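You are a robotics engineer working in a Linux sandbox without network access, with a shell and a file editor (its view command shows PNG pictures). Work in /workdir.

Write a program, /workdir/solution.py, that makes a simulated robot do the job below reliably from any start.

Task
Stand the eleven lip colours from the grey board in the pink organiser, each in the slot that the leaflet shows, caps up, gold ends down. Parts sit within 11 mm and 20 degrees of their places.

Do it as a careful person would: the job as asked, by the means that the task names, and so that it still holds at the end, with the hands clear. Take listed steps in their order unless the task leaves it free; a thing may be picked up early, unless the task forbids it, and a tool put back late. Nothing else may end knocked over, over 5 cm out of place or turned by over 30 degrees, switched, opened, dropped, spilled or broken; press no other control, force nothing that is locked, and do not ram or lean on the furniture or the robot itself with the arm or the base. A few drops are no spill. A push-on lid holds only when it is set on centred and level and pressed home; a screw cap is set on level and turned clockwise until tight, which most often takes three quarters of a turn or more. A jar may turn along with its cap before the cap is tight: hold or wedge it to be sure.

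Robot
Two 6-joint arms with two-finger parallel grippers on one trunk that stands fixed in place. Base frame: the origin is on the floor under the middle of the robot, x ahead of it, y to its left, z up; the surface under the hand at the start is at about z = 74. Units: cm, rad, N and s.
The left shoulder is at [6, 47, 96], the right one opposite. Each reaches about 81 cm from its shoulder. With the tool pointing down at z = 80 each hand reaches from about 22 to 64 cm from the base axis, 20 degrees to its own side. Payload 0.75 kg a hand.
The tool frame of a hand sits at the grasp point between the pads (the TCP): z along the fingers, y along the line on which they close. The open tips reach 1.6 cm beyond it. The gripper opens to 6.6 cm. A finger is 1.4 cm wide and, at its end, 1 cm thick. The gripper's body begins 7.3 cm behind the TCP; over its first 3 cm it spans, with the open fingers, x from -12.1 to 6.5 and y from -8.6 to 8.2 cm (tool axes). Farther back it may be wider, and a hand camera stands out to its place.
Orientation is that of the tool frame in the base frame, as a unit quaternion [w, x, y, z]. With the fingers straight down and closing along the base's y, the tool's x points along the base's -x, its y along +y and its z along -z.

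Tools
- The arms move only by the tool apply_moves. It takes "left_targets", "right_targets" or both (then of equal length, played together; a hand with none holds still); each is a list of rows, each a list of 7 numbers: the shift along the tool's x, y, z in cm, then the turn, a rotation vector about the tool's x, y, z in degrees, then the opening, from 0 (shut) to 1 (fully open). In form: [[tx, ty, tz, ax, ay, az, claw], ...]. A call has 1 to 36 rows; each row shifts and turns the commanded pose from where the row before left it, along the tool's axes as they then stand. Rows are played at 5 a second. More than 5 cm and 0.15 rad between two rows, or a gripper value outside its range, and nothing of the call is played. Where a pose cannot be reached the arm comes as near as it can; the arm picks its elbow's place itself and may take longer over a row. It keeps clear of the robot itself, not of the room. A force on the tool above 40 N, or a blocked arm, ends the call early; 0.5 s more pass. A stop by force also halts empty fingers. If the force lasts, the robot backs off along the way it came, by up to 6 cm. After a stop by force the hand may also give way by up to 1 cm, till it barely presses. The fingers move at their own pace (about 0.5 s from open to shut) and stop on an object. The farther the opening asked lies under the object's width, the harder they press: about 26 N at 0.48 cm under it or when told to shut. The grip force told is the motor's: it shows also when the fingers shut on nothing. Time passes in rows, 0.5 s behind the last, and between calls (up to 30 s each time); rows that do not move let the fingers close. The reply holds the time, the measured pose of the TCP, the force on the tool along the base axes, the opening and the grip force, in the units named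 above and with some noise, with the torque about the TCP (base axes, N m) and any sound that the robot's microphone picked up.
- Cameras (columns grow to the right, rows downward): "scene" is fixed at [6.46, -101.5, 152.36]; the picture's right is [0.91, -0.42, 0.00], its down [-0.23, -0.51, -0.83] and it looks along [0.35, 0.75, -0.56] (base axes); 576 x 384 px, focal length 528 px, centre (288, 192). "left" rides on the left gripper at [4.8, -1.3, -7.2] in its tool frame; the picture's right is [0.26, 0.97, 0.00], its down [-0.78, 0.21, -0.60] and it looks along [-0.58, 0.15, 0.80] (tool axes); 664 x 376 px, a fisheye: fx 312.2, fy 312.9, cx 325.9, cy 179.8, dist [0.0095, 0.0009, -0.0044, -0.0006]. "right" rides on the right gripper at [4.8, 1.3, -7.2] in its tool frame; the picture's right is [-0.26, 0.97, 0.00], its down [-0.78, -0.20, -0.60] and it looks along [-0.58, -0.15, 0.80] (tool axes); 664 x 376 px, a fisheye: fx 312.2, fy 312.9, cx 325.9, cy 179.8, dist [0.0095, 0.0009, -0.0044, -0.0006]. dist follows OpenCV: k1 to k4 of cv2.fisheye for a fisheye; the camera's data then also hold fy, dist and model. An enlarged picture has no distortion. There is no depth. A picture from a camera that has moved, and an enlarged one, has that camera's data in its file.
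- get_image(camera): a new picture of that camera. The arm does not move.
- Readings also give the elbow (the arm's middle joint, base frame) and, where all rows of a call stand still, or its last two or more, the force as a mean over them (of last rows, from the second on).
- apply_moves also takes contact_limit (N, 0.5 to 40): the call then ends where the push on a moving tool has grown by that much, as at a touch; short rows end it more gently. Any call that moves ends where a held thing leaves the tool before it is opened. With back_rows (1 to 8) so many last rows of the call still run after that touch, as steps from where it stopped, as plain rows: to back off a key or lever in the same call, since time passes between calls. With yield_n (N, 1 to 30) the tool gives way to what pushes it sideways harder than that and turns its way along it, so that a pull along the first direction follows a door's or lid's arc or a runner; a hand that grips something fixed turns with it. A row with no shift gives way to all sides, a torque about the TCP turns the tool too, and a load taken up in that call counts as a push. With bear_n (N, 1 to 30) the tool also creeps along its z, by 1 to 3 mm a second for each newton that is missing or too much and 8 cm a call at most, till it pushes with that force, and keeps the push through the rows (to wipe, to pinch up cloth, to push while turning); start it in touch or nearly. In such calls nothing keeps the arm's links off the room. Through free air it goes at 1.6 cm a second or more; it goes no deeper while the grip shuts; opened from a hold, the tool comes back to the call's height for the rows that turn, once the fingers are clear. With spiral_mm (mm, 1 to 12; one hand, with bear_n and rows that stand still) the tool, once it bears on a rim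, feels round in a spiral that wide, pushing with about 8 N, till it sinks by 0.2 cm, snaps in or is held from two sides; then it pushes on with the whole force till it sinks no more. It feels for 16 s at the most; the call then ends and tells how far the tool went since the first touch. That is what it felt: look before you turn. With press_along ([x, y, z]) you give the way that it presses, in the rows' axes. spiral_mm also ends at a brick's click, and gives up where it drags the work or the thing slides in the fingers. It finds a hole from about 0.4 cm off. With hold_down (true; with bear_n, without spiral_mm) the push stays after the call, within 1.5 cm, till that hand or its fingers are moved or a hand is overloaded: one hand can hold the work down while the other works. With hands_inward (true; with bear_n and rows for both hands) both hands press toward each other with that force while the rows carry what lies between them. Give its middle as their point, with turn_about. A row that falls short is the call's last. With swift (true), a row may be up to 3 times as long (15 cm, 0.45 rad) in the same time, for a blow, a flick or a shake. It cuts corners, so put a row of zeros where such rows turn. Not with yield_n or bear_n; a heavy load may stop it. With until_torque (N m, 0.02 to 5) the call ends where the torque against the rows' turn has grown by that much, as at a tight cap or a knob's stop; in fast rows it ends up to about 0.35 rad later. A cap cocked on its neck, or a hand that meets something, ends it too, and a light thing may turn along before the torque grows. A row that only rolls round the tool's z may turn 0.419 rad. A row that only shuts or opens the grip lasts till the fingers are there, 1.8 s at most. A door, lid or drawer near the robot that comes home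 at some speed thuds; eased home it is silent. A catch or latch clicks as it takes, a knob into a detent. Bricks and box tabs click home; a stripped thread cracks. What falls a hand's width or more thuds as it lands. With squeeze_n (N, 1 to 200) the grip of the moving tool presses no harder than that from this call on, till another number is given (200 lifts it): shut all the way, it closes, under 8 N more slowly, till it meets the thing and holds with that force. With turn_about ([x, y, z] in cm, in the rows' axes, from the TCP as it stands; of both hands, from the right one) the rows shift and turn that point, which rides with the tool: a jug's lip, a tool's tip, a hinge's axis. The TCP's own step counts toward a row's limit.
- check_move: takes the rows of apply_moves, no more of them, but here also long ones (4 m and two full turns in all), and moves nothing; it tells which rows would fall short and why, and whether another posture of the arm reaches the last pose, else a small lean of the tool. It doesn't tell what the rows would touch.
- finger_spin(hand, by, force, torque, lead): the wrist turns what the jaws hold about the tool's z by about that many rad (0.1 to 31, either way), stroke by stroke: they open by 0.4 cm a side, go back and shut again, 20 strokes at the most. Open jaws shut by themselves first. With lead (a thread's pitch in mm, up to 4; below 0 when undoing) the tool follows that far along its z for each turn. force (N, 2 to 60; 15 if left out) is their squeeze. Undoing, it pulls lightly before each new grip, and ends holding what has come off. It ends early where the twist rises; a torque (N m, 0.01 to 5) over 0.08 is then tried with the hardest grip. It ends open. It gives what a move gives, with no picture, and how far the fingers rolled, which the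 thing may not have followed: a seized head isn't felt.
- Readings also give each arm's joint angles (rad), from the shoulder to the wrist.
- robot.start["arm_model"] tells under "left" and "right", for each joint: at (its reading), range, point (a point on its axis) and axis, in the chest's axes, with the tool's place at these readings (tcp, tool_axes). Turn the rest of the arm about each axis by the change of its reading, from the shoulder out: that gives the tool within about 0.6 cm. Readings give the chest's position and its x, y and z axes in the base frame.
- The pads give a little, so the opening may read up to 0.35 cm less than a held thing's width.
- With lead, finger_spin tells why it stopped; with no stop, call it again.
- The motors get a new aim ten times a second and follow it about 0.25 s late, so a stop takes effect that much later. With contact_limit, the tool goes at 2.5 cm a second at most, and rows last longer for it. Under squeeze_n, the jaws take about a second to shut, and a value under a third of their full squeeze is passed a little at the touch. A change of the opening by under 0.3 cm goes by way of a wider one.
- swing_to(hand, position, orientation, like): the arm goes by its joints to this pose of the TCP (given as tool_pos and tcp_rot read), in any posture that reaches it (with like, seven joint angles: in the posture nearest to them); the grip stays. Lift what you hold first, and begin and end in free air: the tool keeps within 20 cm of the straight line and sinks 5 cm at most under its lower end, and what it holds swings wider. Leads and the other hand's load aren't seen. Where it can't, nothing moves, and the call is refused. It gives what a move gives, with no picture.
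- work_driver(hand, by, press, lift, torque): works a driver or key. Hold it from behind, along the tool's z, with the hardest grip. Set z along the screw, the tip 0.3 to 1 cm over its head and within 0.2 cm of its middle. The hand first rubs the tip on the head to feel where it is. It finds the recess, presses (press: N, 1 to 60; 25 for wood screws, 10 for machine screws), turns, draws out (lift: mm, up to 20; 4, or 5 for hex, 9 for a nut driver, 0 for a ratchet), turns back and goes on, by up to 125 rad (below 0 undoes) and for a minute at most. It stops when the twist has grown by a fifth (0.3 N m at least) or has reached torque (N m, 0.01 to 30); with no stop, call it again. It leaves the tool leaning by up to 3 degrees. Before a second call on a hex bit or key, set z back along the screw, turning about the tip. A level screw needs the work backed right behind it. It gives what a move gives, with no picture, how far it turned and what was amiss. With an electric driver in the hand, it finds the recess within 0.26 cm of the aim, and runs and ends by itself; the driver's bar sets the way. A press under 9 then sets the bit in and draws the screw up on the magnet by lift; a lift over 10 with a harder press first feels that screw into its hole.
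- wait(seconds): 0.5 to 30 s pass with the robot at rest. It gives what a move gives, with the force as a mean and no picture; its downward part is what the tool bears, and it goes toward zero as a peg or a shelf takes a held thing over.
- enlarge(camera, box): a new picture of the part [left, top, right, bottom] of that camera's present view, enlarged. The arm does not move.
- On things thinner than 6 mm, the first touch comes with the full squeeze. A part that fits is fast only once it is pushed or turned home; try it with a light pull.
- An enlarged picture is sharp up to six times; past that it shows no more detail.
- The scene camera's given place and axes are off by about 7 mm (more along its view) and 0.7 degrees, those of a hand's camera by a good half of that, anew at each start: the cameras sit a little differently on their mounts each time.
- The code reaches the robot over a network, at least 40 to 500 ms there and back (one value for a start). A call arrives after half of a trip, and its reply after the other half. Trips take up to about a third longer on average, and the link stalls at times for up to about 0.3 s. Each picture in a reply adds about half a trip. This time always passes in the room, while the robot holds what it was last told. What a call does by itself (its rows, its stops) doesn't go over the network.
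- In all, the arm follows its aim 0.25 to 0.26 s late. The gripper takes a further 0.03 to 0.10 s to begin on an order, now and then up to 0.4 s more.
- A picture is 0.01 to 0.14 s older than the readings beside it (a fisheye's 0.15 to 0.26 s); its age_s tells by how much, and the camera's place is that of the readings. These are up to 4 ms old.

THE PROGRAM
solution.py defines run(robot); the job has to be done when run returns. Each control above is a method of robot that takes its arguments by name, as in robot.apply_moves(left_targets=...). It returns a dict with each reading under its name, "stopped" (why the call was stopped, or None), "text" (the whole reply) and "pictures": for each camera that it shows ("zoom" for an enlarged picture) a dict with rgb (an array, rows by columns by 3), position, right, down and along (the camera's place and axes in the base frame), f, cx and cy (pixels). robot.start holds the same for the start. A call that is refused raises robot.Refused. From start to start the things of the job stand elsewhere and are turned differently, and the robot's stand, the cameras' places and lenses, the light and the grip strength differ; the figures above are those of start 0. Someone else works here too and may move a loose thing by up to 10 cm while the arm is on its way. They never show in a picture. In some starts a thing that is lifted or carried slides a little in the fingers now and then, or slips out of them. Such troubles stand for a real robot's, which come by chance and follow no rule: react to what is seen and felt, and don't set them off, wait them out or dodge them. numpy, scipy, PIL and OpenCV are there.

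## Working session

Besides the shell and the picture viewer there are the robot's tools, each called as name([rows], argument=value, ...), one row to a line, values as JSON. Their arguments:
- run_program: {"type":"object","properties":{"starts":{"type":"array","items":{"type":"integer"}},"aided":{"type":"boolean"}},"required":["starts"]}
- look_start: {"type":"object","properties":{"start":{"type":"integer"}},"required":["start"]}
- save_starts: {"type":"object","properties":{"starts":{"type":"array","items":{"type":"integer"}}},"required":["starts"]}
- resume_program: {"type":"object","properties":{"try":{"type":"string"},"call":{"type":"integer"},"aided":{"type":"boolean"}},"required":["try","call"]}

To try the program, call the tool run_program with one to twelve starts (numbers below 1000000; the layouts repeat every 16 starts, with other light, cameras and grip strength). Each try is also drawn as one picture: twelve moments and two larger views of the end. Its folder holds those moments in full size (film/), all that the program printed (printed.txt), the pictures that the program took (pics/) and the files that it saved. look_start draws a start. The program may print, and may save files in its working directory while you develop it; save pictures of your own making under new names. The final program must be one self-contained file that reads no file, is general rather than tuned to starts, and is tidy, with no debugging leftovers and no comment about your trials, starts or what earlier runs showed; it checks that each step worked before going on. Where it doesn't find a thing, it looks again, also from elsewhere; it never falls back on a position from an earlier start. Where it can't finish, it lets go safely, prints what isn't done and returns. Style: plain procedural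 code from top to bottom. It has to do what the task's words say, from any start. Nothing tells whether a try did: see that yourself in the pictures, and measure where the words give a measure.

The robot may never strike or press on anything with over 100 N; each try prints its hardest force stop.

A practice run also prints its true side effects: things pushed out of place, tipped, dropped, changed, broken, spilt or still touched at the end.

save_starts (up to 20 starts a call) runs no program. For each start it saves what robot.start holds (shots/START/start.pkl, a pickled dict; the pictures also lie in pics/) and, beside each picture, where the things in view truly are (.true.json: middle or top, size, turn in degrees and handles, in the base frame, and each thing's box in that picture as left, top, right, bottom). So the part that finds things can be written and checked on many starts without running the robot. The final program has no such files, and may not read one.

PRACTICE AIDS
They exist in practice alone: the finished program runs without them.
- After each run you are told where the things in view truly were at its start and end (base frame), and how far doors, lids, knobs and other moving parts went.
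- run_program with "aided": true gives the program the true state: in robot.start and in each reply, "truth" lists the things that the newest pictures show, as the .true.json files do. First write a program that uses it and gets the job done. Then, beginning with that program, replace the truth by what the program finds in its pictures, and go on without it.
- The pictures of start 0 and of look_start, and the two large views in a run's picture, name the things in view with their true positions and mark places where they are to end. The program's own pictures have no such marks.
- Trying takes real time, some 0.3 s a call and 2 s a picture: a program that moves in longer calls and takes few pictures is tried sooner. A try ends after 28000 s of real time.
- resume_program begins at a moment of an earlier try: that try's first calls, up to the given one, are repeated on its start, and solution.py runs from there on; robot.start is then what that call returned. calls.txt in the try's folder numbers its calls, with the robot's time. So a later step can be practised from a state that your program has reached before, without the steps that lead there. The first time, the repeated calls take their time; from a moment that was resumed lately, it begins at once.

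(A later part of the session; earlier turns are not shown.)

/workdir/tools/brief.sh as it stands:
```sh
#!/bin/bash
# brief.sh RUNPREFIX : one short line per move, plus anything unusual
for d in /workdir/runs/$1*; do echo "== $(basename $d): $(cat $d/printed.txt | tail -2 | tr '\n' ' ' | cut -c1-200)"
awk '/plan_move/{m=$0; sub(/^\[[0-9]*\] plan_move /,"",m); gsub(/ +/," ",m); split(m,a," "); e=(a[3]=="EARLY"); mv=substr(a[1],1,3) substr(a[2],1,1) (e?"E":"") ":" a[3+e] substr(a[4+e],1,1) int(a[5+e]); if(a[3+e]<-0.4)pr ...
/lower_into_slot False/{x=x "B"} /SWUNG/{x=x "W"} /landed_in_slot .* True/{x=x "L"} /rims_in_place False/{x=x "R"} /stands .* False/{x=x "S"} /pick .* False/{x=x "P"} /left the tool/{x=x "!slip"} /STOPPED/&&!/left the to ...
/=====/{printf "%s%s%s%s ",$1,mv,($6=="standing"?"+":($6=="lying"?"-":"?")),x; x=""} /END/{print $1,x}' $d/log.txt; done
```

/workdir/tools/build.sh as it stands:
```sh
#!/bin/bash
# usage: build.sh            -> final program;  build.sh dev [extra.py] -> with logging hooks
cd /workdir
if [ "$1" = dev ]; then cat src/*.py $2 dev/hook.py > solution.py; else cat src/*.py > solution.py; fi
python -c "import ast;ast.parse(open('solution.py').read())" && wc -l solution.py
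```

run_program(starts=[105,108], aided=true)

```text
start 105: the program ran to its end; ended at 1712 s after 769 calls; force stops 0; side effects: none; picture: runs/023_start105/film.png
truly, at the start (base frame, cm): pink stepped organiser middle [39.6, -12.3, 77.7], turned -24.0 degrees; red lip gloss middle [36.6, -32.3, 75.7], turned -99.0 degrees; yellow lip gloss middle [51.7, 8.8, 75.7], turned -86.0 degrees; purple lip gloss middle [37.5, -2.2, 75.7], turned 79.0 degrees; green lip gloss middle [50.1, -27.2, 75.7], turned 92.0 degrees; blue lip tint middle [48.9, -38.8, 75.7], turned -103.0 degrees; orange lip tint middle [37.7, 9.7, 75.7], turned -103.0 degrees; pink lip tint middle [51.5, -3.0, 75.7], turned -95.0 degrees; teal lip tint middle [35.7, -26.3, 75.7], turned -82.0 degrees; black lipstick middle [38.0, 3.6, 75.8], turned -88.0 degrees; white lipstick middle [34.7, -38.6, 75.8], turned 75.0 degrees; brown lipstick middle [51.2, 2.8, 75.8], turned 98.0 degrees; grey felt board middle [43.5, -14.7, 74.4], turned -93.0 degrees
truly, at the end (base frame, cm): pink stepped organiser middle [39.5, -12.2, 77.7], turned -23.0 degrees; red lip gloss middle [36.8, -7.9, 82.9], turned -16.0 degrees; yellow lip gloss middle [39.3, -9.4, 82.9], turned 19.0 degrees; purple lip gloss middle [41.8, -10.1, 82.9], turned 18.0 degrees; green lip gloss middle [44.3, -11.2, 82.9], turned 16.0 degrees; blue lip tint middle [35.5, -10.6, 80.8], turned -23.0 degrees; orange lip tint middle [38.1, -11.3, 80.8], turned 161.0 degrees; pink lip tint middle [40.6, -12.6, 80.8], turned -18.0 degrees; teal lip tint middle [43.5, -13.7, 80.8], turned 59.0 degrees; black lipstick middle [34.6, -13.1, 78.9], turned -10.0 degrees; white lipstick middle [37.1, -14.1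, 78.9], turned 14.0 degrees; brown lipstick middle [42.1, -16.2, 78.9], turned -25.0 degrees; lilac t-shirt middle [54.8, 34.8, 78.8]; white washing basket middle [52.5, 34.0, 78.5], turned 180.0 degrees; grey felt board middle [43.5, -14.7, 74.4], turned -93.0 degrees
All eleven lip colours stand in their slots.

start 108: the program ran to its end; ended at 1025 s after 475 calls; force stops 0; side effects: none; picture: runs/023_start108/film.png
truly, at the start (base frame, cm): pink stepped organiser middle [51.2, -6.9, 77.7], turned 172.0 degrees; red lip gloss middle [38.0, -25.7, 75.7], turned -93.0 degrees; yellow lip gloss middle [49.1, 16.6, 75.7], turned -80.0 degrees; purple lip gloss middle [36.0, 4.4, 75.7], turned 85.0 degrees; green lip gloss middle [50.9, -19.3, 75.7], turned 98.0 degrees; blue lip tint middle [50.9, -31.0, 75.7], turned -97.0 degrees; orange lip tint middle [35.1, 16.2, 75.7], turned -97.0 degrees; pink lip tint middle [50.0, 4.8, 75.7], turned -89.0 degrees; teal lip tint middle [36.5, -19.8, 75.7], turned -76.0 degrees; black lipstick middle [36.0, 10.2, 75.8], turned -82.0 degrees; white lipstick middle [36.7, -32.1, 75.8], turned 81.0 degrees; brown lipstick middle [49.2, 10.6, 75.8], turned 104.0 degrees; grey felt board middle [43.2, -7.5, 74.4], turned -87.0 degrees; lilac t-shirt middle [54.7, 39.8, 78.8]; white washing basket middle [52.5, 39.0, 78.5], turned -180.0 degrees
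truly, at the end (base frame, cm): pink stepped organiser middle [51.0, -6.7, 77.7], turned 172.0 degrees; red lip gloss middle [54.8, -10.0, 82.9], turned -108.0 degrees; yellow lip gloss middle [52.0, -9.7, 82.9], turned -113.0 degrees; purple lip gloss middle [49.4, -9.2, 82.9], turned -119.0 degrees; green lip gloss middle [46.8, -8.8, 82.9], turned -116.0 degrees; blue lip tint middle [55.1, -7.5, 80.8], turned -108.0 degrees; orange lip tint middle [52.5, -7.1, 80.8], turned 178.0 degrees; pink lip tint middle [49.7, -6.7, 80.8], turned 176.0 degrees; teal lip tint middle [47.0, -6.5, 80.8], turned -98.0 degrees; black lipstick middle [55.3, -4.7, 78.9], turned -168.0 degrees; white lipstick middle [52.7, -4.1, 78.9], turned -149.0 degrees; brown lipstick middle [47.3, -3.6, 78.9], turned 172.0 degrees; white washing basket middle [52.5, 39.0, 78.5], turned -180.0 degrees; lilac t-shirt middle [54.7, 39.8, 78.8]; folded lilac t-shirt middle [46.9, -58.4, 76.9], turned -89.0 degrees
All eleven lip colours stand in their slots.
```

```bash
cd /workdir && tools/build.sh dev && tools/brief.sh 023; grep -n "DROPPED\|match_upright\|landed_in" runs/023_start10*/log.txt | cut -c1-170 | head -70
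```

```text
1953 solution.py
== 023_start105: All eleven lip colours stand in their slots. 
[75]redg:0.97r65+ [90]yelg:0.43l75- [105]yelg:0.78r60- [108]yelg:0.98r55?P [130]yelg:0.98r55?/DC [175]yelg:0.98r55+// [200]purg:0.97r55+ [225]greg:0.92r75+ [245]blut:0.89r65?DC [288]blut:0.92r55+/// [304]orat:0.62l60- [324]orat:0.77r55?DC [447]pint:0.35r75-// [462]pint:0.85r75- [489]pint:0.97r65+ [510]teat:0.76r55?DC [558]teat:0.77r55+////// [573]blal:0.9l90- [594]blal:0.98r55?DC [645]blal:0.98r55+////////// [659]whil:0.89r90- [685]whil:0.97r55+ [709]brol:0.99r55+ [754]orat:0.54r45+// [769] 
== 023_start108: All eleven lip colours stand in their slots. 
[75]redg:0.96r55+ [91]yelg:0.78l120- [116]yelg:0.96r55+ [139]purg:0.96r55+ [163]greg:0.94r65+ [188]teat:0.7r65+ [218]pint:0.56l75-^ [242]pint:0.65l55+ [270]orat:0.45l55+ [286]blut:0.15r90- [306]blut:0.22l45?DC [351]blut:0.23l45+/// [391]blal:0.97l55+^ [406]whil:0.74r90- [433]whil:0.83l45+ [459]brol:0.99l55+ [475] 
runs/023_start105/log.txt:97:[111] match_upright yellow gloss 0.48 [ 50.12 -18.05  74.83] 0.2s
runs/023_start105/log.txt:117:[130] DROPPED at [ 49.75 -13.23  74.88]
runs/023_start105/log.txt:133:[144] landed_in_slot yellow gloss False lost 5.9s
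runs/023_start105/log.txt:136:[148] match_upright yellow gloss 0.43 [ 49.51 -12.61  74.83] 0.2s
runs/023_start105/log.txt:234:[245] DROPPED at [ 51.58 -11.05  74.88]
runs/023_start105/log.txt:247:[256] landed_in_slot blue tint False lost 18.3s
runs/023_start105/log.txt:249:[259] match_upright blue tint 0.48 [ 51.41 -10.61  74.83] 0.2s
runs/023_start105/log.txt:308:[324] DROPPED at [ 47.89 -16.54  74.88]
runs/023_start105/log.txt:320:[334] landed_in_slot orange tint False lost 14.3s
runs/023_start105/log.txt:322:[336] match_upright orange tint 0.17 [ 48.4  -16.46  74.83] 0.1s
runs/023_start105/log.txt:326:[338] match_upright orange tint 0.13 [ 37.31 -39.01  74.83] 0.2s
runs/023_start105/log.txt:331:[342] match_upright orange tint 0.09 [ 37.04 -21.27  74.83] 0.2s
runs/023_start105/log.txt:335:[344] match_upright orange tint 0.11 [35.93  3.42 74.83] 0.2s
runs/023_start105/log.txt:339:[347] match_upright orange tint 0.06 [ 39.5  -43.03  74.83] 0.2s
runs/023_start105/log.txt:343:[349] match_upright orange tint 0.2 [ 49.   -16.49  74.83] 0.2s
runs/023_start105/log.txt:347:[352] match_upright orange tint 0.13 [53.95  3.38 74.83] 0.2s
runs/023_start105/log.txt:351:[355] match_upright orange tint 0.23 [ 47.51 -16.41  74.83] 0.2s
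runs/023_start105/log.txt:357:[358] match_upright orange tint 0.08 [46.05  1.69 74.83] 0.2s
runs/023_start105/log.txt:361:[361] match_upright orange tint 0.14 [ 48.09 -16.74  74.83] 0.2s
runs/023_start105/log.txt:365:[364] match_upright orange tint 0.18 [ 48.14 -15.84  74.83] 0.1s
runs/023_start105/log.txt:369:[367] match_upright orange tint 0.08 [ 32.51 -27.34  74.83] 0.1s
runs/023_start105/log.txt:373:[370] match_upright orange tint 0.14 [35.6   2.84 74.83] 0.2s
runs/023_start105/log.txt:377:[373] match_upright orange tint 0.1 [ 36.63 -40.48  74.83] 0.2s
runs/023_start105/log.txt:381:[375] match_upright orange tint 0.07 [ 29.42 -23.28  74.83] 0.1s
runs/023_start105/log.txt:385:[378] match_upright orange tint 0.17 [51.49  2.3  74.83] 0.2s
runs/023_start105/log.txt:389:[380] match_upright orange tint 0.1 [45.42  6.83 74.83] 0.2s
runs/023_start105/log.txt:394:[383] match_upright orange tint 0.08 [ 31.84 -28.81  74.83] 0.2s
runs/023_start105/log.txt:398:[386] match_upright orange tint 0.08 [40.    0.8  74.83] 0.2s
runs/023_start105/log.txt:409:[396] landed_in_slot orange tint False lost 16.0s
runs/023_start105/log.txt:418:[406] landed_in_slot orange tint False lost 11.9s
runs/023_start105/log.txt:427:[416] landed_in_slot orange tint False lost 13.3s
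runs/023_start105/log.txt:437:[426] landed_in_slot orange tint False lost 5.5s
runs/023_start105/log.txt:507:[510] DROPPED at [ 34.21 -19.19  74.88]
runs/023_start105/log.txt:518:[519] landed_in_slot teal tint False lost 9.8s
runs/023_start105/log.txt:520:[521] match_upright teal tint 0.33 [ 34.47 -18.73  74.83] 0.2s
runs/023_start105/log.txt:525:[523] match_upright teal tint 0.22 [ 34.15 -19.02  74.83] 0.1s
runs/023_start105/log.txt:530:[526] match_upright teal tint 0.45 [ 34.17 -18.72  74.83] 0.1s
runs/023_start105/log.txt:594:[594] DROPPED at [ 49.39 -19.96  74.87]
runs/023_start105/log.txt:604:[602] landed_in_slot black lipstick False lost 1.3s
runs/023_start105/log.txt:606:[604] match_upright black lipstick 0.23 [ 50.33 -19.86  74.82] 0.1s
runs/023_start105/log.txt:611:[606] match_upright black lipstick 0.94 [ 37.59 -39.32  74.82] 0.1s
runs/023_start105/log.txt:618:[608] match_upright black lipstick 0.49 [ 35.78 -39.53  74.82] 0.1s
runs/023_start105/log.txt:624:[610] match_upright black lipstick 0.37 [ 35.48 -39.51  74.82] 0.1s
runs/023_start105/log.txt:632:[614] match_upright black lipstick 0.71 [ 48.53 -19.77  74.82] 0.1s
runs/023_start105/log.txt:758:[726] landed_in_slot orange tint False lost 3.0s
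runs/023_start105/log.txt:760:[728] match_upright orange tint 0.4 [ 47.32 -20.01  74.82] 0.1s
runs/023_start108/log.txt:283:[306] DROPPED at [41.06  2.38 74.79]
runs/023_start108/log.txt:293:[315] landed_in_slot blue tint False lost 4.1s
runs/023_start108/log.txt:296:[319] match_upright blue tint 0.24 [41.76  2.75 74.73] 0.2s
runs/023_start108/log.txt:300:[322] match_upright blue tint 0.09 [ 37.34 -33.23  74.73] 0.2s
runs/023_start108/log.txt:304:[324] match_upright blue tint 0.88 [41.19  2.12 74.73] 0.2s
```

View /workdir/runs/023_start105/film.png

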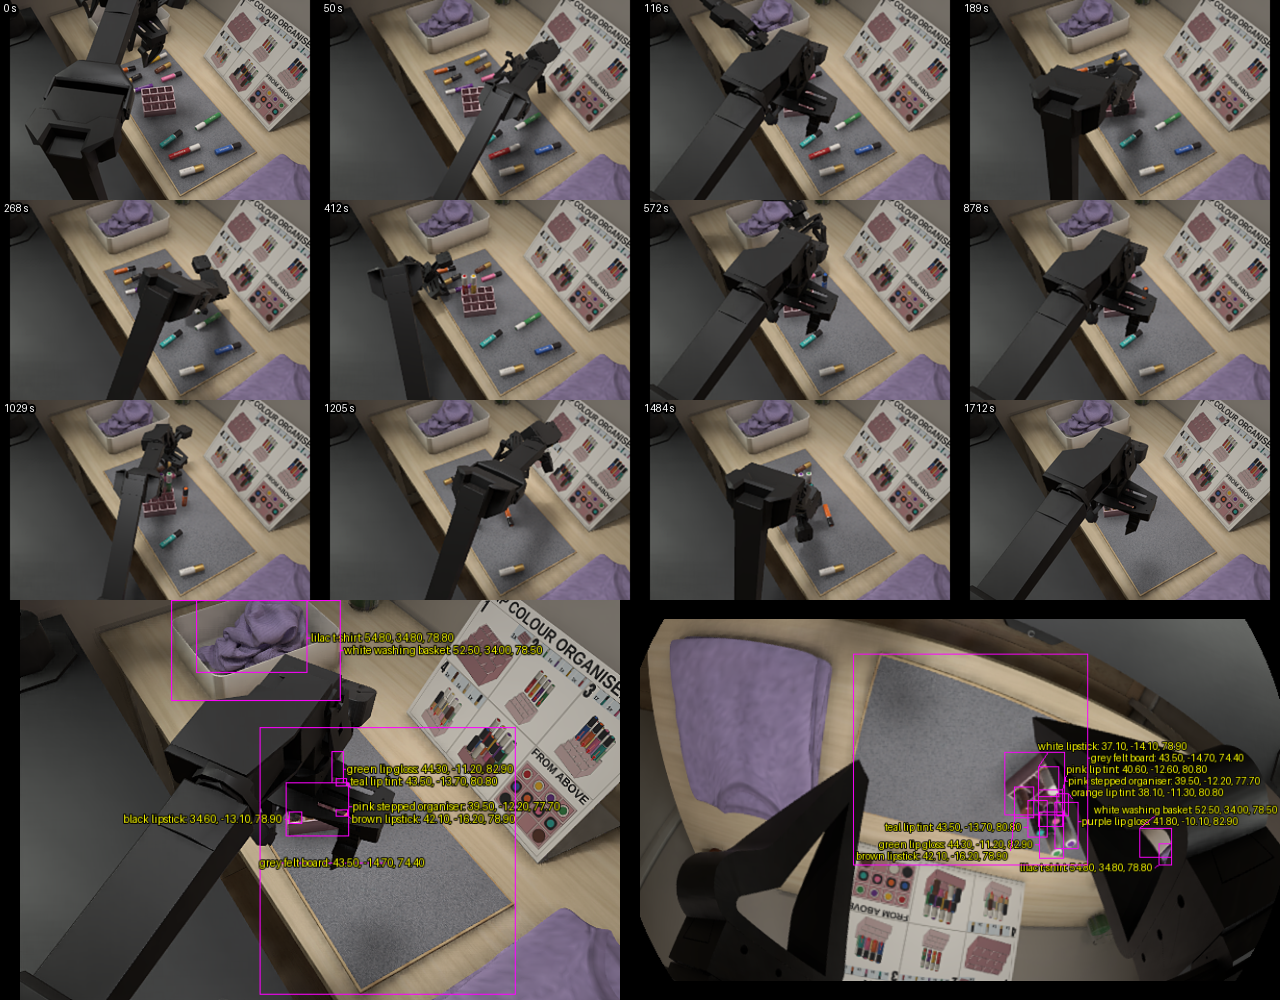

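```bash
cd /workdir && tools/build.sh dev && grep -c DROPPED solution.py
```

```text
1953 solution.py
0
```

run_program(starts=[145,146,147,153,156,157,149,154])

```text
start 145: the program ran to its end; ended at 989 s after 426 calls; force stops 0; side effects: none; picture: runs/024_start145/film.png
truly, at the start (base frame, cm): pink stepped organiser middle [32.2, -8.4, 77.7], turned 2.0 degrees; red lip gloss middle [36.8, -30.3, 75.7], turned -100.0 degrees; yellow lip gloss middle [53.0, 10.4, 75.7], turned -87.0 degrees; purple lip gloss middle [38.5, -0.2, 75.7], turned 78.0 degrees; green lip gloss middle [50.4, -25.5, 75.7], turned 91.0 degrees; blue lip tint middle [48.9, -37.1, 75.7], turned -104.0 degrees; orange lip tint middle [39.0, 11.6, 75.7], turned -104.0 degrees; pink lip tint middle [52.5, -1.4, 75.7], turned -96.0 degrees; teal lip tint middle [36.1, -24.2, 75.7], turned -83.0 degrees; black lipstick middle [39.2, 5.6, 75.8], turned -89.0 degrees; white lipstick middle [34.7, -36.5, 75.8], turned 74.0 degrees; brown lipstick middle [52.3, 4.4, 75.8], turned 97.0 degrees; grey felt board middle [44.2, -12.8, 74.4], turned -94.0 degrees; lilac t-shirt middle [54.8, 34.8, 78.8]; white washing basket middle [52.5, 34.0, 78.5], turned 180.0 degrees
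truly, at the end (base frame, cm): pink stepped organiser middle [32.2, -8.3, 77.7], turned 1.0 degrees; red lip gloss middle [27.9, -5.5, 82.9], turned 1.0 degrees; yellow lip gloss middle [30.6, -5.6, 82.9], turned 31.0 degrees; purple lip gloss middle [33.4, -5.7, 82.9], turned 33.0 degrees; green lip gloss middle [35.9, -5.5, 82.9], turned 40.0 degrees; blue lip tint middle [28.1, -8.2, 80.8], turned 0.0 degrees; orange lip tint middle [30.8, -8.1, 80.8], turned -5.0 degrees; pink lip tint middle [33.5, -8.2, 80.8], turned 4.0 degrees; teal lip tint middle [36.2, -8.1, 80.8], turned 2.0 degrees; black lipstick middle [28.1, -11.0, 78.9], turned -3.0 degrees; white lipstick middle [30.8, -11.1, 78.9], turned 41.0 degrees; brown lipstick middle [36.3, -10.9, 78.9], turned 0.0 degrees; lilac t-shirt middle [54.8, 34.8, 78.8]; white washing basket middle [52.5, 34.0, 78.5], turned 180.0 degrees
All eleven lip colours stand in their slots.

start 146: the program ran to its end; ended at 1040 s after 480 calls; force stops 0; side effects: none; picture: runs/024_start146/film.png
truly, at the start (base frame, cm): pink stepped organiser middle [44.4, -7.2, 77.7], turned -42.0 degrees; red lip gloss middle [43.0, -27.2, 75.7], turned -97.0 degrees; yellow lip gloss middle [56.7, 14.4, 75.7], turned -84.0 degrees; purple lip gloss middle [42.9, 3.0, 75.7], turned 81.0 degrees; green lip gloss middle [56.3, -21.6, 75.7], turned 94.0 degrees; blue lip tint middle [55.5, -33.2, 75.7], turned -101.0 degrees; orange lip tint middle [42.7, 14.8, 75.7], turned -101.0 degrees; pink lip tint middle [56.9, 2.6, 75.7], turned -93.0 degrees; teal lip tint middle [41.9, -21.2, 75.7], turned -80.0 degrees; black lipstick middle [43.2, 8.8, 75.8], turned -86.0 degrees; white lipstick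 middle [41.3, -33.5, 75.8], turned 77.0 degrees; brown lipstick middle [56.4, 8.4, 75.8], turned 100.0 degrees; grey felt board middle [49.3, -9.3, 74.4], turned -91.0 degrees; white washing basket middle [57.5, 39.0, 78.5], turned 180.0 degrees; lilac t-shirt middle [59.8, 39.8, 78.8]
truly, at the end (base frame, cm): pink stepped organiser middle [44.5, -7.0, 77.7], turned -43.0 degrees; red lip gloss middle [43.3, -2.4, 82.9], turned -70.0 degrees; yellow lip gloss middle [45.5, -4.1, 82.9], turned -71.0 degrees; purple lip gloss middle [47.5, -5.9, 82.9], turned -85.0 degrees; green lip gloss middle [49.3, -7.8, 82.9], turned -19.0 degrees; blue lip tint middle [41.8, -4.2, 80.8], turned -136.0 degrees; orange lip tint middle [43.7, -6.0, 80.8], turned -124.0 degrees; pink lip tint middle [45.6, -7.7, 80.8], turned 37.0 degrees; teal lip tint middle [47.7, -9.8, 80.8], turned -33.0 degrees; black lipstick middle [39.8, -6.4, 78.9], turned -73.0 degrees; white lipstick middle [41.6, -8.1, 78.9], turned -3.0 degrees; brown lipstick middle [45.6, -11.7, 78.9], turned 158.0 degrees
All eleven lip colours stand in their slots.

start 147: the program ran to its end; ended at 828 s after 430 calls; force stops 0; side effects: none; picture: runs/024_start147/film.png
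truly, at the start (base frame, cm): pink stepped organiser middle [53.2, -1.9, 77.7], turned 1.0 degrees; red lip gloss middle [38.0, -17.5, 75.7], turned -96.0 degrees; yellow lip gloss middle [50.8, 24.4, 75.7], turned -83.0 degrees; purple lip gloss middle [37.3, 12.7, 75.7], turned 82.0 degrees; green lip gloss middle [51.2, -11.6, 75.7], turned 95.0 degrees; blue lip tint middle [50.7, -23.2, 75.7], turned -100.0 degrees; orange lip tint middle [36.8, 24.5, 75.7], turned -100.0 degrees; pink lip tint middle [51.3, 12.6, 75.7], turned -92.0 degrees; teal lip tint middle [36.8, -11.5, 75.7], turned -79.0 degrees; black lipstick middle [37.4, 18.5, 75.8], turned -85.0 degrees; white lipstick middle [36.5, -23.8, 75.8], turned 78.0 degrees; brown lipstick middle [50.6, 18.4, 75.8], turned 101.0 degrees; lilac t-shirt middle [54.7, 49.8, 78.8]; white washing basket middle [52.5, 49.0, 78.5], turned -180.0 degrees; grey felt board middle [43.9, 0.6, 74.4], turned -90.0 degrees
truly, at the end (base frame, cm): pink stepped organiser middle [53.3, -1.8, 77.7], turned 0.0 degrees; red lip gloss middle [49.2, 0.8, 82.9], turned -67.0 degrees; yellow lip gloss middle [51.9, 1.0, 82.9], turned -82.0 degrees; purple lip gloss middle [54.7, 1.0, 82.9], turned -99.0 degrees; green lip gloss middle [57.4, 1.0, 82.9], turned -22.0 degrees; blue lip tint middle [49.4, -1.9, 80.8], turned -88.0 degrees; orange lip tint middle [52.0, -1.5, 80.8], turned -90.0 degrees; pink lip tint middle [54.4, -1.8, 80.8], turned -9.0 degrees; teal lip tint middle [57.3, -1.8, 80.8], turned -7.0 degrees; black lipstick middle [49.3, -4.4, 78.9], turned -79.0 degrees; white lipstick middle [52.0, -4.6, 78.9], turned -2.0 degrees; brown lipstick middle [57.5, -4.5, 78.9], turned -10.0 degrees; folded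 lilac t-shirt middle [46.9, -48.4, 76.9], turned -89.0 degrees; folded lilac t-shirt middle [48.6, -47.9, 74.9], turned -91.0 degrees; white washing basket middle [52.5, 49.0, 78.5], turned -180.0 degrees; lilac t-shirt middle [54.7, 49.8, 78.8]
All eleven lip colours stand in their slots.

start 153: the program ran to its end; ended at 992 s after 472 calls; force stops 0; side effects: none; picture: runs/024_start153/film.png
truly, at the start (base frame, cm): pink stepped organiser middle [39.6, -12.3, 77.7], turned -24.0 degrees; red lip gloss middle [36.6, -32.3, 75.7], turned -99.0 degrees; yellow lip gloss middle [51.7, 8.8, 75.7], turned -86.0 degrees; purple lip gloss middle [37.5, -2.2, 75.7], turned 79.0 degrees; green lip gloss middle [50.1, -27.2, 75.7], turned 92.0 degrees; blue lip tint middle [48.9, -38.8, 75.7], turned -103.0 degrees; orange lip tint middle [37.7, 9.7, 75.7], turned -103.0 degrees; pink lip tint middle [51.5, -3.0, 75.7], turned -95.0 degrees; teal lip tint middle [35.7, -26.3, 75.7], turned -82.0 degrees; black lipstick middle [38.0, 3.6, 75.8], turned -88.0 degrees; white lipstick middle [34.7, -38.6, 75.8], turned 75.0 degrees; brown lipstick middle [51.2, 2.8, 75.8], turned 98.0 degrees; grey felt board middle [43.5, -14.7, 74.4], turned -93.0 degrees; white washing basket middle [52.5, 34.0, 78.5], turned 180.0 degrees; lilac t-shirt middle [54.8, 34.8, 78.8]
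truly, at the end (base frame, cm): pink stepped organiser middle [39.4, -12.3, 77.7], turned -26.0 degrees; red lip gloss middle [36.8, -8.1, 82.9], turned -6.0 degrees; yellow lip gloss middle [39.3, -9.4, 82.9], turned -146.0 degrees; purple lip gloss middle [41.7, -10.4, 82.9], turned 12.0 degrees; green lip gloss middle [43.9, -11.7, 82.9], turned 22.0 degrees; blue lip tint middle [35.7, -10.4, 80.8], turned -27.0 degrees; orange lip tint middle [38.3, -11.6, 80.8], turned -26.0 degrees; pink lip tint middle [40.8, -12.9, 80.8], turned -22.0 degrees; teal lip tint middle [42.9, -14.1, 80.8], turned 59.0 degrees; black lipstick middle [34.6, -13.0, 78.9], turned -16.0 degrees; white lipstick middle [37.0, -14.2, 78.9], turned 10.0 degrees; brown lipstick middle [41.8, -16.5, 78.9], turned -17.0 degrees; lilac t-shirt middle [54.8, 34.8, 78.8]; white washing basket middle [52.5, 34.0, 78.5], turned 180.0 degrees; grey felt board middle [43.5, -14.7, 74.4], turned -93.0 degrees
All eleven lip colours stand in their slots.

start 156: the program ran to its end; ended at 835 s after 432 calls; force stops 0; side effects: none; picture: runs/024_start156/film.png
truly, at the start (base frame, cm): pink stepped organiser middle [51.2, -6.9, 77.7], turned 172.0 degrees; red lip gloss middle [38.0, -25.7, 75.7], turned -93.0 degrees; yellow lip gloss middle [49.1, 16.6, 75.7], turned -80.0 degrees; purple lip gloss middle [36.0, 4.4, 75.7], turned 85.0 degrees; green lip gloss middle [50.9, -19.4, 75.7], turned 98.0 degrees; blue lip tint middle [50.8, -31.0, 75.7], turned -97.0 degrees; orange lip tint middle [35.1, 16.2, 75.7], turned -97.0 degrees; pink lip tint middle [50.0, 4.8, 75.7], turned -89.0 degrees; teal lip tint middle [36.5, -19.8, 75.7], turned -76.0 degrees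; black lipstick middle [36.0, 10.2, 75.8], turned -82.0 degrees; white lipstick middle [36.7, -32.1, 75.8], turned 81.0 degrees; brown lipstick middle [49.2, 10.6, 75.8], turned 104.0 degrees; grey felt board middle [43.2, -7.5, 74.4], turned -87.0 degrees
truly, at the end (base frame, cm): pink stepped organiser middle [51.0, -6.6, 77.7], turned 172.0 degrees; red lip gloss middle [54.6, -9.6, 82.9], turned -108.0 degrees; yellow lip gloss middle [52.0, -9.5, 82.9], turned -109.0 degrees; purple lip gloss middle [49.5, -9.2, 82.9], turned -118.0 degrees; green lip gloss middle [46.7, -8.7, 82.9], turned -118.0 degrees; blue lip tint middle [54.7, -7.4, 80.8], turned -108.0 degrees; orange lip tint middle [52.3, -6.8, 80.8], turned 178.0 degrees; pink lip tint middle [49.7, -6.4, 80.8], turned 178.0 degrees; teal lip tint middle [46.9, -6.3, 80.8], turned -97.0 degrees; black lipstick middle [55.3, -4.4, 78.9], turned -166.0 degrees; white lipstick middle [52.6, -4.2, 78.9], turned -160.0 degrees; brown lipstick middle [47.5, -3.3, 78.9], turned 172.0 degrees; white washing basket middle [52.5, 39.0, 78.5], turned 180.0 degrees; lilac t-shirt middle [54.8, 39.8, 78.8]; folded lilac t-shirt middle [46.9, -58.4, 76.9], turned -89.0 degrees
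All eleven lip colours stand in their slots.

start 157: the program ran to its end; ended at 876 s after 449 calls; force stops 0; side effects: none; picture: runs/024_start157/film.png
truly, at the start (base frame, cm): pink stepped organiser middle [43.0, -7.9, 77.7], turned -21.0 degrees; red lip gloss middle [46.6, -27.3, 75.7], turned -98.0 degrees; yellow lip gloss middle [60.7, 14.1, 75.7], turned -85.0 degrees; purple lip gloss middle [46.8, 2.9, 75.7], turned 80.0 degrees; green lip gloss middle [60.0, -21.9, 75.7], turned 93.0 degrees; blue lip tint middle [59.1, -33.5, 75.7], turned -102.0 degrees; orange lip tint middle [46.7, 14.7, 75.7], turned -102.0 degrees; pink lip tint middle [60.8, 2.3, 75.7], turned -94.0 degrees; teal lip tint middle [45.6, -21.3, 75.7], turned -81.0 degrees; black lipstick middle [47.2, 8.7, 75.8], turned -87.0 degrees; white lipstick middle [44.9, -33.6, 75.8], turned 76.0 degrees; brown lipstick middle [60.4, 8.1, 75.8], turned 99.0 degrees; grey felt board middle [53.1, -9.5, 74.4], turned -92.0 degrees
truly, at the end (base frame, cm): pink stepped organiser middle [43.0, -7.9, 77.7], turned -21.0 degrees; red lip gloss middle [40.3, -3.8, 82.9], turned -15.0 degrees; yellow lip gloss middle [42.7, -4.7, 82.9], turned 19.0 degrees; purple lip gloss middle [45.4, -5.8, 82.9], turned -110.0 degrees; green lip gloss middle [47.5, -6.7, 82.9], turned 19.0 degrees; blue lip tint middle [39.2, -6.3, 80.8], turned -21.0 degrees; orange lip tint middle [41.9, -7.2, 80.8], turned -100.0 degrees; pink lip tint middle [44.3, -8.2, 80.8], turned -21.0 degrees; teal lip tint middle [46.9, -9.1, 80.8], turned -20.0 degrees; black lipstick middle [38.1, -8.9, 78.9], turned -7.0 degrees; white lipstick middle [40.6, -9.9, 78.9], turned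 17.0 degrees; brown lipstick middle [45.8, -11.8, 78.9], turned -10.0 degrees
All eleven lip colours stand in their slots.

start 149: the program ran to its end; ended at 969 s after 485 calls; force stops 0; side effects: none; picture: runs/024_start149/film.png
truly, at the start (base frame, cm): pink stepped organiser middle [41.9, -1.2, 77.7], turned 32.0 degrees; red lip gloss middle [48.1, -20.2, 75.7], turned -94.0 degrees; yellow lip gloss middle [59.6, 22.1, 75.7], turned -81.0 degrees; purple lip gloss middle [46.4, 10.0, 75.7], turned 84.0 degrees; green lip gloss middle [61.1, -13.9, 75.7], turned 97.0 degrees; blue lip tint middle [60.9, -25.5, 75.7], turned -98.0 degrees; orange lip tint middle [45.6, 21.7, 75.7], turned -98.0 degrees; pink lip tint middle [60.4, 10.3, 75.7], turned -90.0 degrees; teal lip tint middle [46.7, -14.2, 75.7], turned -77.0 degrees; black lipstick middle [46.4, 15.8, 75.8], turned -83.0 degrees; white lipstick middle [46.7, -26.6, 75.8], turned 80.0 degrees; brown lipstick middle [59.6, 16.1, 75.8], turned 103.0 degrees; grey felt board middle [53.4, -2.0, 74.4], turned -88.0 degrees; white washing basket middle [62.5, 44.0, 78.5], turned 180.0 degrees; lilac t-shirt middle [64.8, 44.8, 78.8]
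truly, at the end (base frame, cm): pink stepped organiser middle [41.9, -1.2, 77.7], turned 32.0 degrees; red lip gloss middle [37.0, -0.9, 82.9], turned -9.0 degrees; yellow lip gloss middle [39.2, 0.4, 82.9], turned 3.0 degrees; purple lip gloss middle [41.7, 1.8, 82.9], turned -79.0 degrees; green lip gloss middle [43.7, 3.1, 82.9], turned 20.0 degrees; blue lip tint middle [38.5, -3.1, 80.8], turned -61.0 degrees; orange lip tint middle [40.7, -1.9, 80.8], turned 30.0 degrees; pink lip tint middle [43.0, -0.4, 80.8], turned 33.0 degrees; teal lip tint middle [45.3, 0.9, 80.8], turned 24.0 degrees; black lipstick middle [39.8, -5.6, 78.9], turned -8.0 degrees; white lipstick middle [42.1, -4.2, 78.9], turned 32.0 degrees; brown lipstick middle [46.7, -1.5, 78.9], turned 25.0 degrees
All eleven lip colours stand in their slots.

start 154: the program ran to its end; ended at 934 s after 450 calls; force stops 0; side effects: none; picture: runs/024_start154/film.png
truly, at the start (base frame, cm): pink stepped organiser middle [46.8, -9.8, 77.7], turned 87.0 degrees; red lip gloss middle [40.1, -26.9, 75.7], turned -95.0 degrees; yellow lip gloss middle [52.7, 15.0, 75.7], turned -82.0 degrees; purple lip gloss middle [39.2, 3.3, 75.7], turned 83.0 degrees; green lip gloss middle [53.2, -21.0, 75.7], turned 96.0 degrees; blue lip tint middle [52.7, -32.6, 75.7], turned -99.0 degrees; orange lip tint middle [38.7, 15.1, 75.7], turned -99.0 degrees; pink lip tint middle [53.2, 3.2, 75.7], turned -91.0 degrees; teal lip tint middle [38.8, -20.9, 75.7], turned -78.0 degrees; black lipstick middle [39.3, 9.1, 75.8], turned -84.0 degrees; white lipstick middle [38.5, -33.2, 75.8], turned 79.0 degrees; brown lipstick middle [52.5, 9.0, 75.8], turned 102.0 degrees; grey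 felt board middle [45.9, -8.9, 74.4], turned -89.0 degrees
truly, at the end (base frame, cm): pink stepped organiser middle [46.8, -9.8, 77.7], turned 87.0 degrees; red lip gloss middle [43.8, -13.8, 82.9], turned 36.0 degrees; yellow lip gloss middle [43.9, -11.2, 82.9], turned 38.0 degrees; purple lip gloss middle [44.2, -8.4, 82.9], turned 24.0 degrees; green lip gloss middle [44.1, -5.7, 82.9], turned 28.0 degrees; blue lip tint middle [46.3, -13.8, 80.8], turned -3.0 degrees; orange lip tint middle [46.5, -11.1, 80.8], turned 7.0 degrees; pink lip tint middle [46.6, -8.5, 80.8], turned -3.0 degrees; teal lip tint middle [46.8, -5.8, 80.8], turned 177.0 degrees; black lipstick middle [49.1, -14.0, 78.9], turned 19.0 degrees; white lipstick middle [49.3, -11.3, 78.9], turned 21.0 degrees; brown lipstick middle [49.5, -5.9, 78.9], turned -176.0 degrees
All eleven lip colours stand in their slots.
```

```bash
cd /workdir && ls runs/024_start145 && tools/brief.sh 024; cat tools/final.py
```

```text
calls.txt
data.pkl
film
film.png
log.txt
pics
printed.txt
solution.py
== 024_start145: All eleven lip colours stand in their slots. 
[83]redg:0.98r55+R [98]yelg:0.69l60- [124]yelg:0.98r55+ [138]purg:0.78r90- [160]purg:0.98r55+ [185]greg:0.92r75+ [210]teat:0.96r65+ [227]pint:0.64l60- [254]pint:0.73r45+ [269]orat:0.49l105- [294]orat:0.73r45+ [319]blut:0.67r55+ [334]blal:0.9l90- [361]blal:0.99r55+ [385]whil:0.9r65+ [411]brol:0.91r45+ [426] 
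== 024_start146: All eleven lip colours stand in their slots. 
[75]greg:0.96r65+ [98]purg:0.98r55+ [114]yelg:0.48l120- [128]yelg:0.74l90- [154]yelg:0.98r55+ [179]redg:0.98r55+ [203]teat:0.81r65+ [218]pint:0.17l120- [234]pint:0.43r60- [259]pint:0.58r45+ [283]orat:0.29l75+ [299]blut:0.65r90- [325]blut:0.72r55+ [340]blal:0.9l90- [367]blal:0.98r55+ [394]whil:0.97r55+ [409]brol:0.83l60- [413]brol:0.98r55?P [438]brol:0.25l75- [465]brol:0.97r55+ [480] 
== 024_start147: All eleven lip colours stand in their slots. 
[78]greg:0.97r65+ [104]purg:0.95l55+ [120]yelg:0.82l60- [146]yelg:0.96r55+ [171]redg:0.96r55+ [195]teat:0.86r65+ [210]pint:0.54l90- [237]pint:0.61r45+ [252]orat:0.44l120- [279]orat:0.54r45+ [305]blut:0.66r75+ [320]brol:0.89l90- [346]brol:0.98r55+ [372]whil:0.99r55+ [389]blal:0.67l90- [415]blal:0.73r55+ [430] 
== 024_start149: All eleven lip colours stand in their slots. 
[78]greg:0.98r55+ [105]purg:0.95l55+ [119]yelg:0.75l60- [143]yelg:0.93r45+ [168]redg:0.92r75+ [183]teat:0.8r90- [206]teat:0.88r55+ [221]pint:0.67l45- [248]pint:0.76r55+ [264]orat:0.41l75- [278]orat:0.57l105- [305]orat:0.71r45+ [320]blut:0.64r90- [344]blut:0.72r65+/ [362]brol:0.63l75-// [376]brol:0.74l60- [403]brol:0.94r45+ [428]whil:0.99r55+ [443]blal:0.79l45- [470]blal:0.9r45+ [485] 
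== 024_start153: All eleven lip colours stand in their slots. 
[71]redg:0.97r65-WW [96]redg:0.98r55+ [111]yelg:0.38l75- [121]yelg:0.65l75?!slip [141]yelg:0.65r60-/ [163]yelg:0.98r55+ [185]purg:0.97r55+ [210]greg:0.92r75+ [237]blut:0.89r65+ [253]orat:0.62l60- [278]orat:0.77r55+ [292]pint:0.35r75- [315]pint:0.69r55+ [343]teat:0.65r55+ [358]blal:0.9l90- [383]blal:0.98r55+ [397]whil:0.86r90- [421]whil:0.94r55+ [444]brol:0.99r55+ [472] ^
== 024_start154: All eleven lip colours stand in their slots. 
[75]greg:0.95r65+ [98]purg:0.97r55+ [113]yelg:0.72l60- [138]yelg:0.96r55+ [163]redg:0.97r55+ [167]pintE:0.23l75?P [187]teat:0.55r90-/// [214]teat:0.69l65+ [230]pint:0.25r45- [256]pint:0.35r55+ [285]orat:0.46l60-^ [312]orat:0.55r55+ [336]blut:0.68r75+ [363]brol:0.41l65+ [388]whil:0.74r55+ [403]blal:0.67l90- [430]blal:0.74r55+ [450] S
== 024_start156: All eleven lip colours stand in their slots. 
[78]redg:0.96r55+ [94]yelg:0.78l120- [120]yelg:0.96r55+ [148]purg:0.96r55+ [181]greg:0.93r65+B [204]teat:0.68r75+ [219]pint:0.63l90- [242]pint:0.72l55+ [270]orat:0.47l55+ [285]blut:0.15r90- [312]blut:0.22l45+ [351]blal:0.97l55+^ [366]whil:0.68r90- [393]whil:0.77l45+ [416]brol:0.99l55+ [432] 
== 024_start157: All eleven lip colours stand in their slots. 
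[82]redg:0.97r65+ [97]yelg:0.38l45- [123]yelg:0.82r55+ [150]purg:0.91l45+ [174]greg:0.93r65+ [199]teat:0.81r65+ [215]pint:0.24l45- [229]pint:0.5l45- [254]pint:0.65r55+ [269]orat:0.47l105- [292]orat:0.54l55+ [307]blut:0.69r90- [330]blut:0.77r55+ [345]blal:0.83l90- [370]blal:0.98r55+ [394]whil:0.97r55+ [409]brol:0.78l45- [434]brol:0.89r45+ [449] 
import sys;sys.path.insert(0,'/workdir/tools')
from lib import *
# final.py NNN : true offset of each part from its slot at the end (aided runs), and tilt
for d in sorted(glob.glob(f'/workdir/runs/{sys.argv[1]}*')):
    D=pickle.load(open(d+'/data.pkl','rb'));T=D['truth'];o=T['pink stepped organiser'];R=rot(Z,np.radians(o['yaw']));s=[]
    for p in leaflet_parts():
        t=T[true_name(p)];e=(np.array(t['centre'])-o['centre'])@R-[(p['column']-1.5)*PITCH,(p['row']-1)*PITCH,RIM[p['row']]-3+p['length']/2-2.9]
        s.append(f"{p['name'][:3]}:{norm(e):.1f}/{t.get('tilt')}")
    print(d.split('/')[-1],*s)
```

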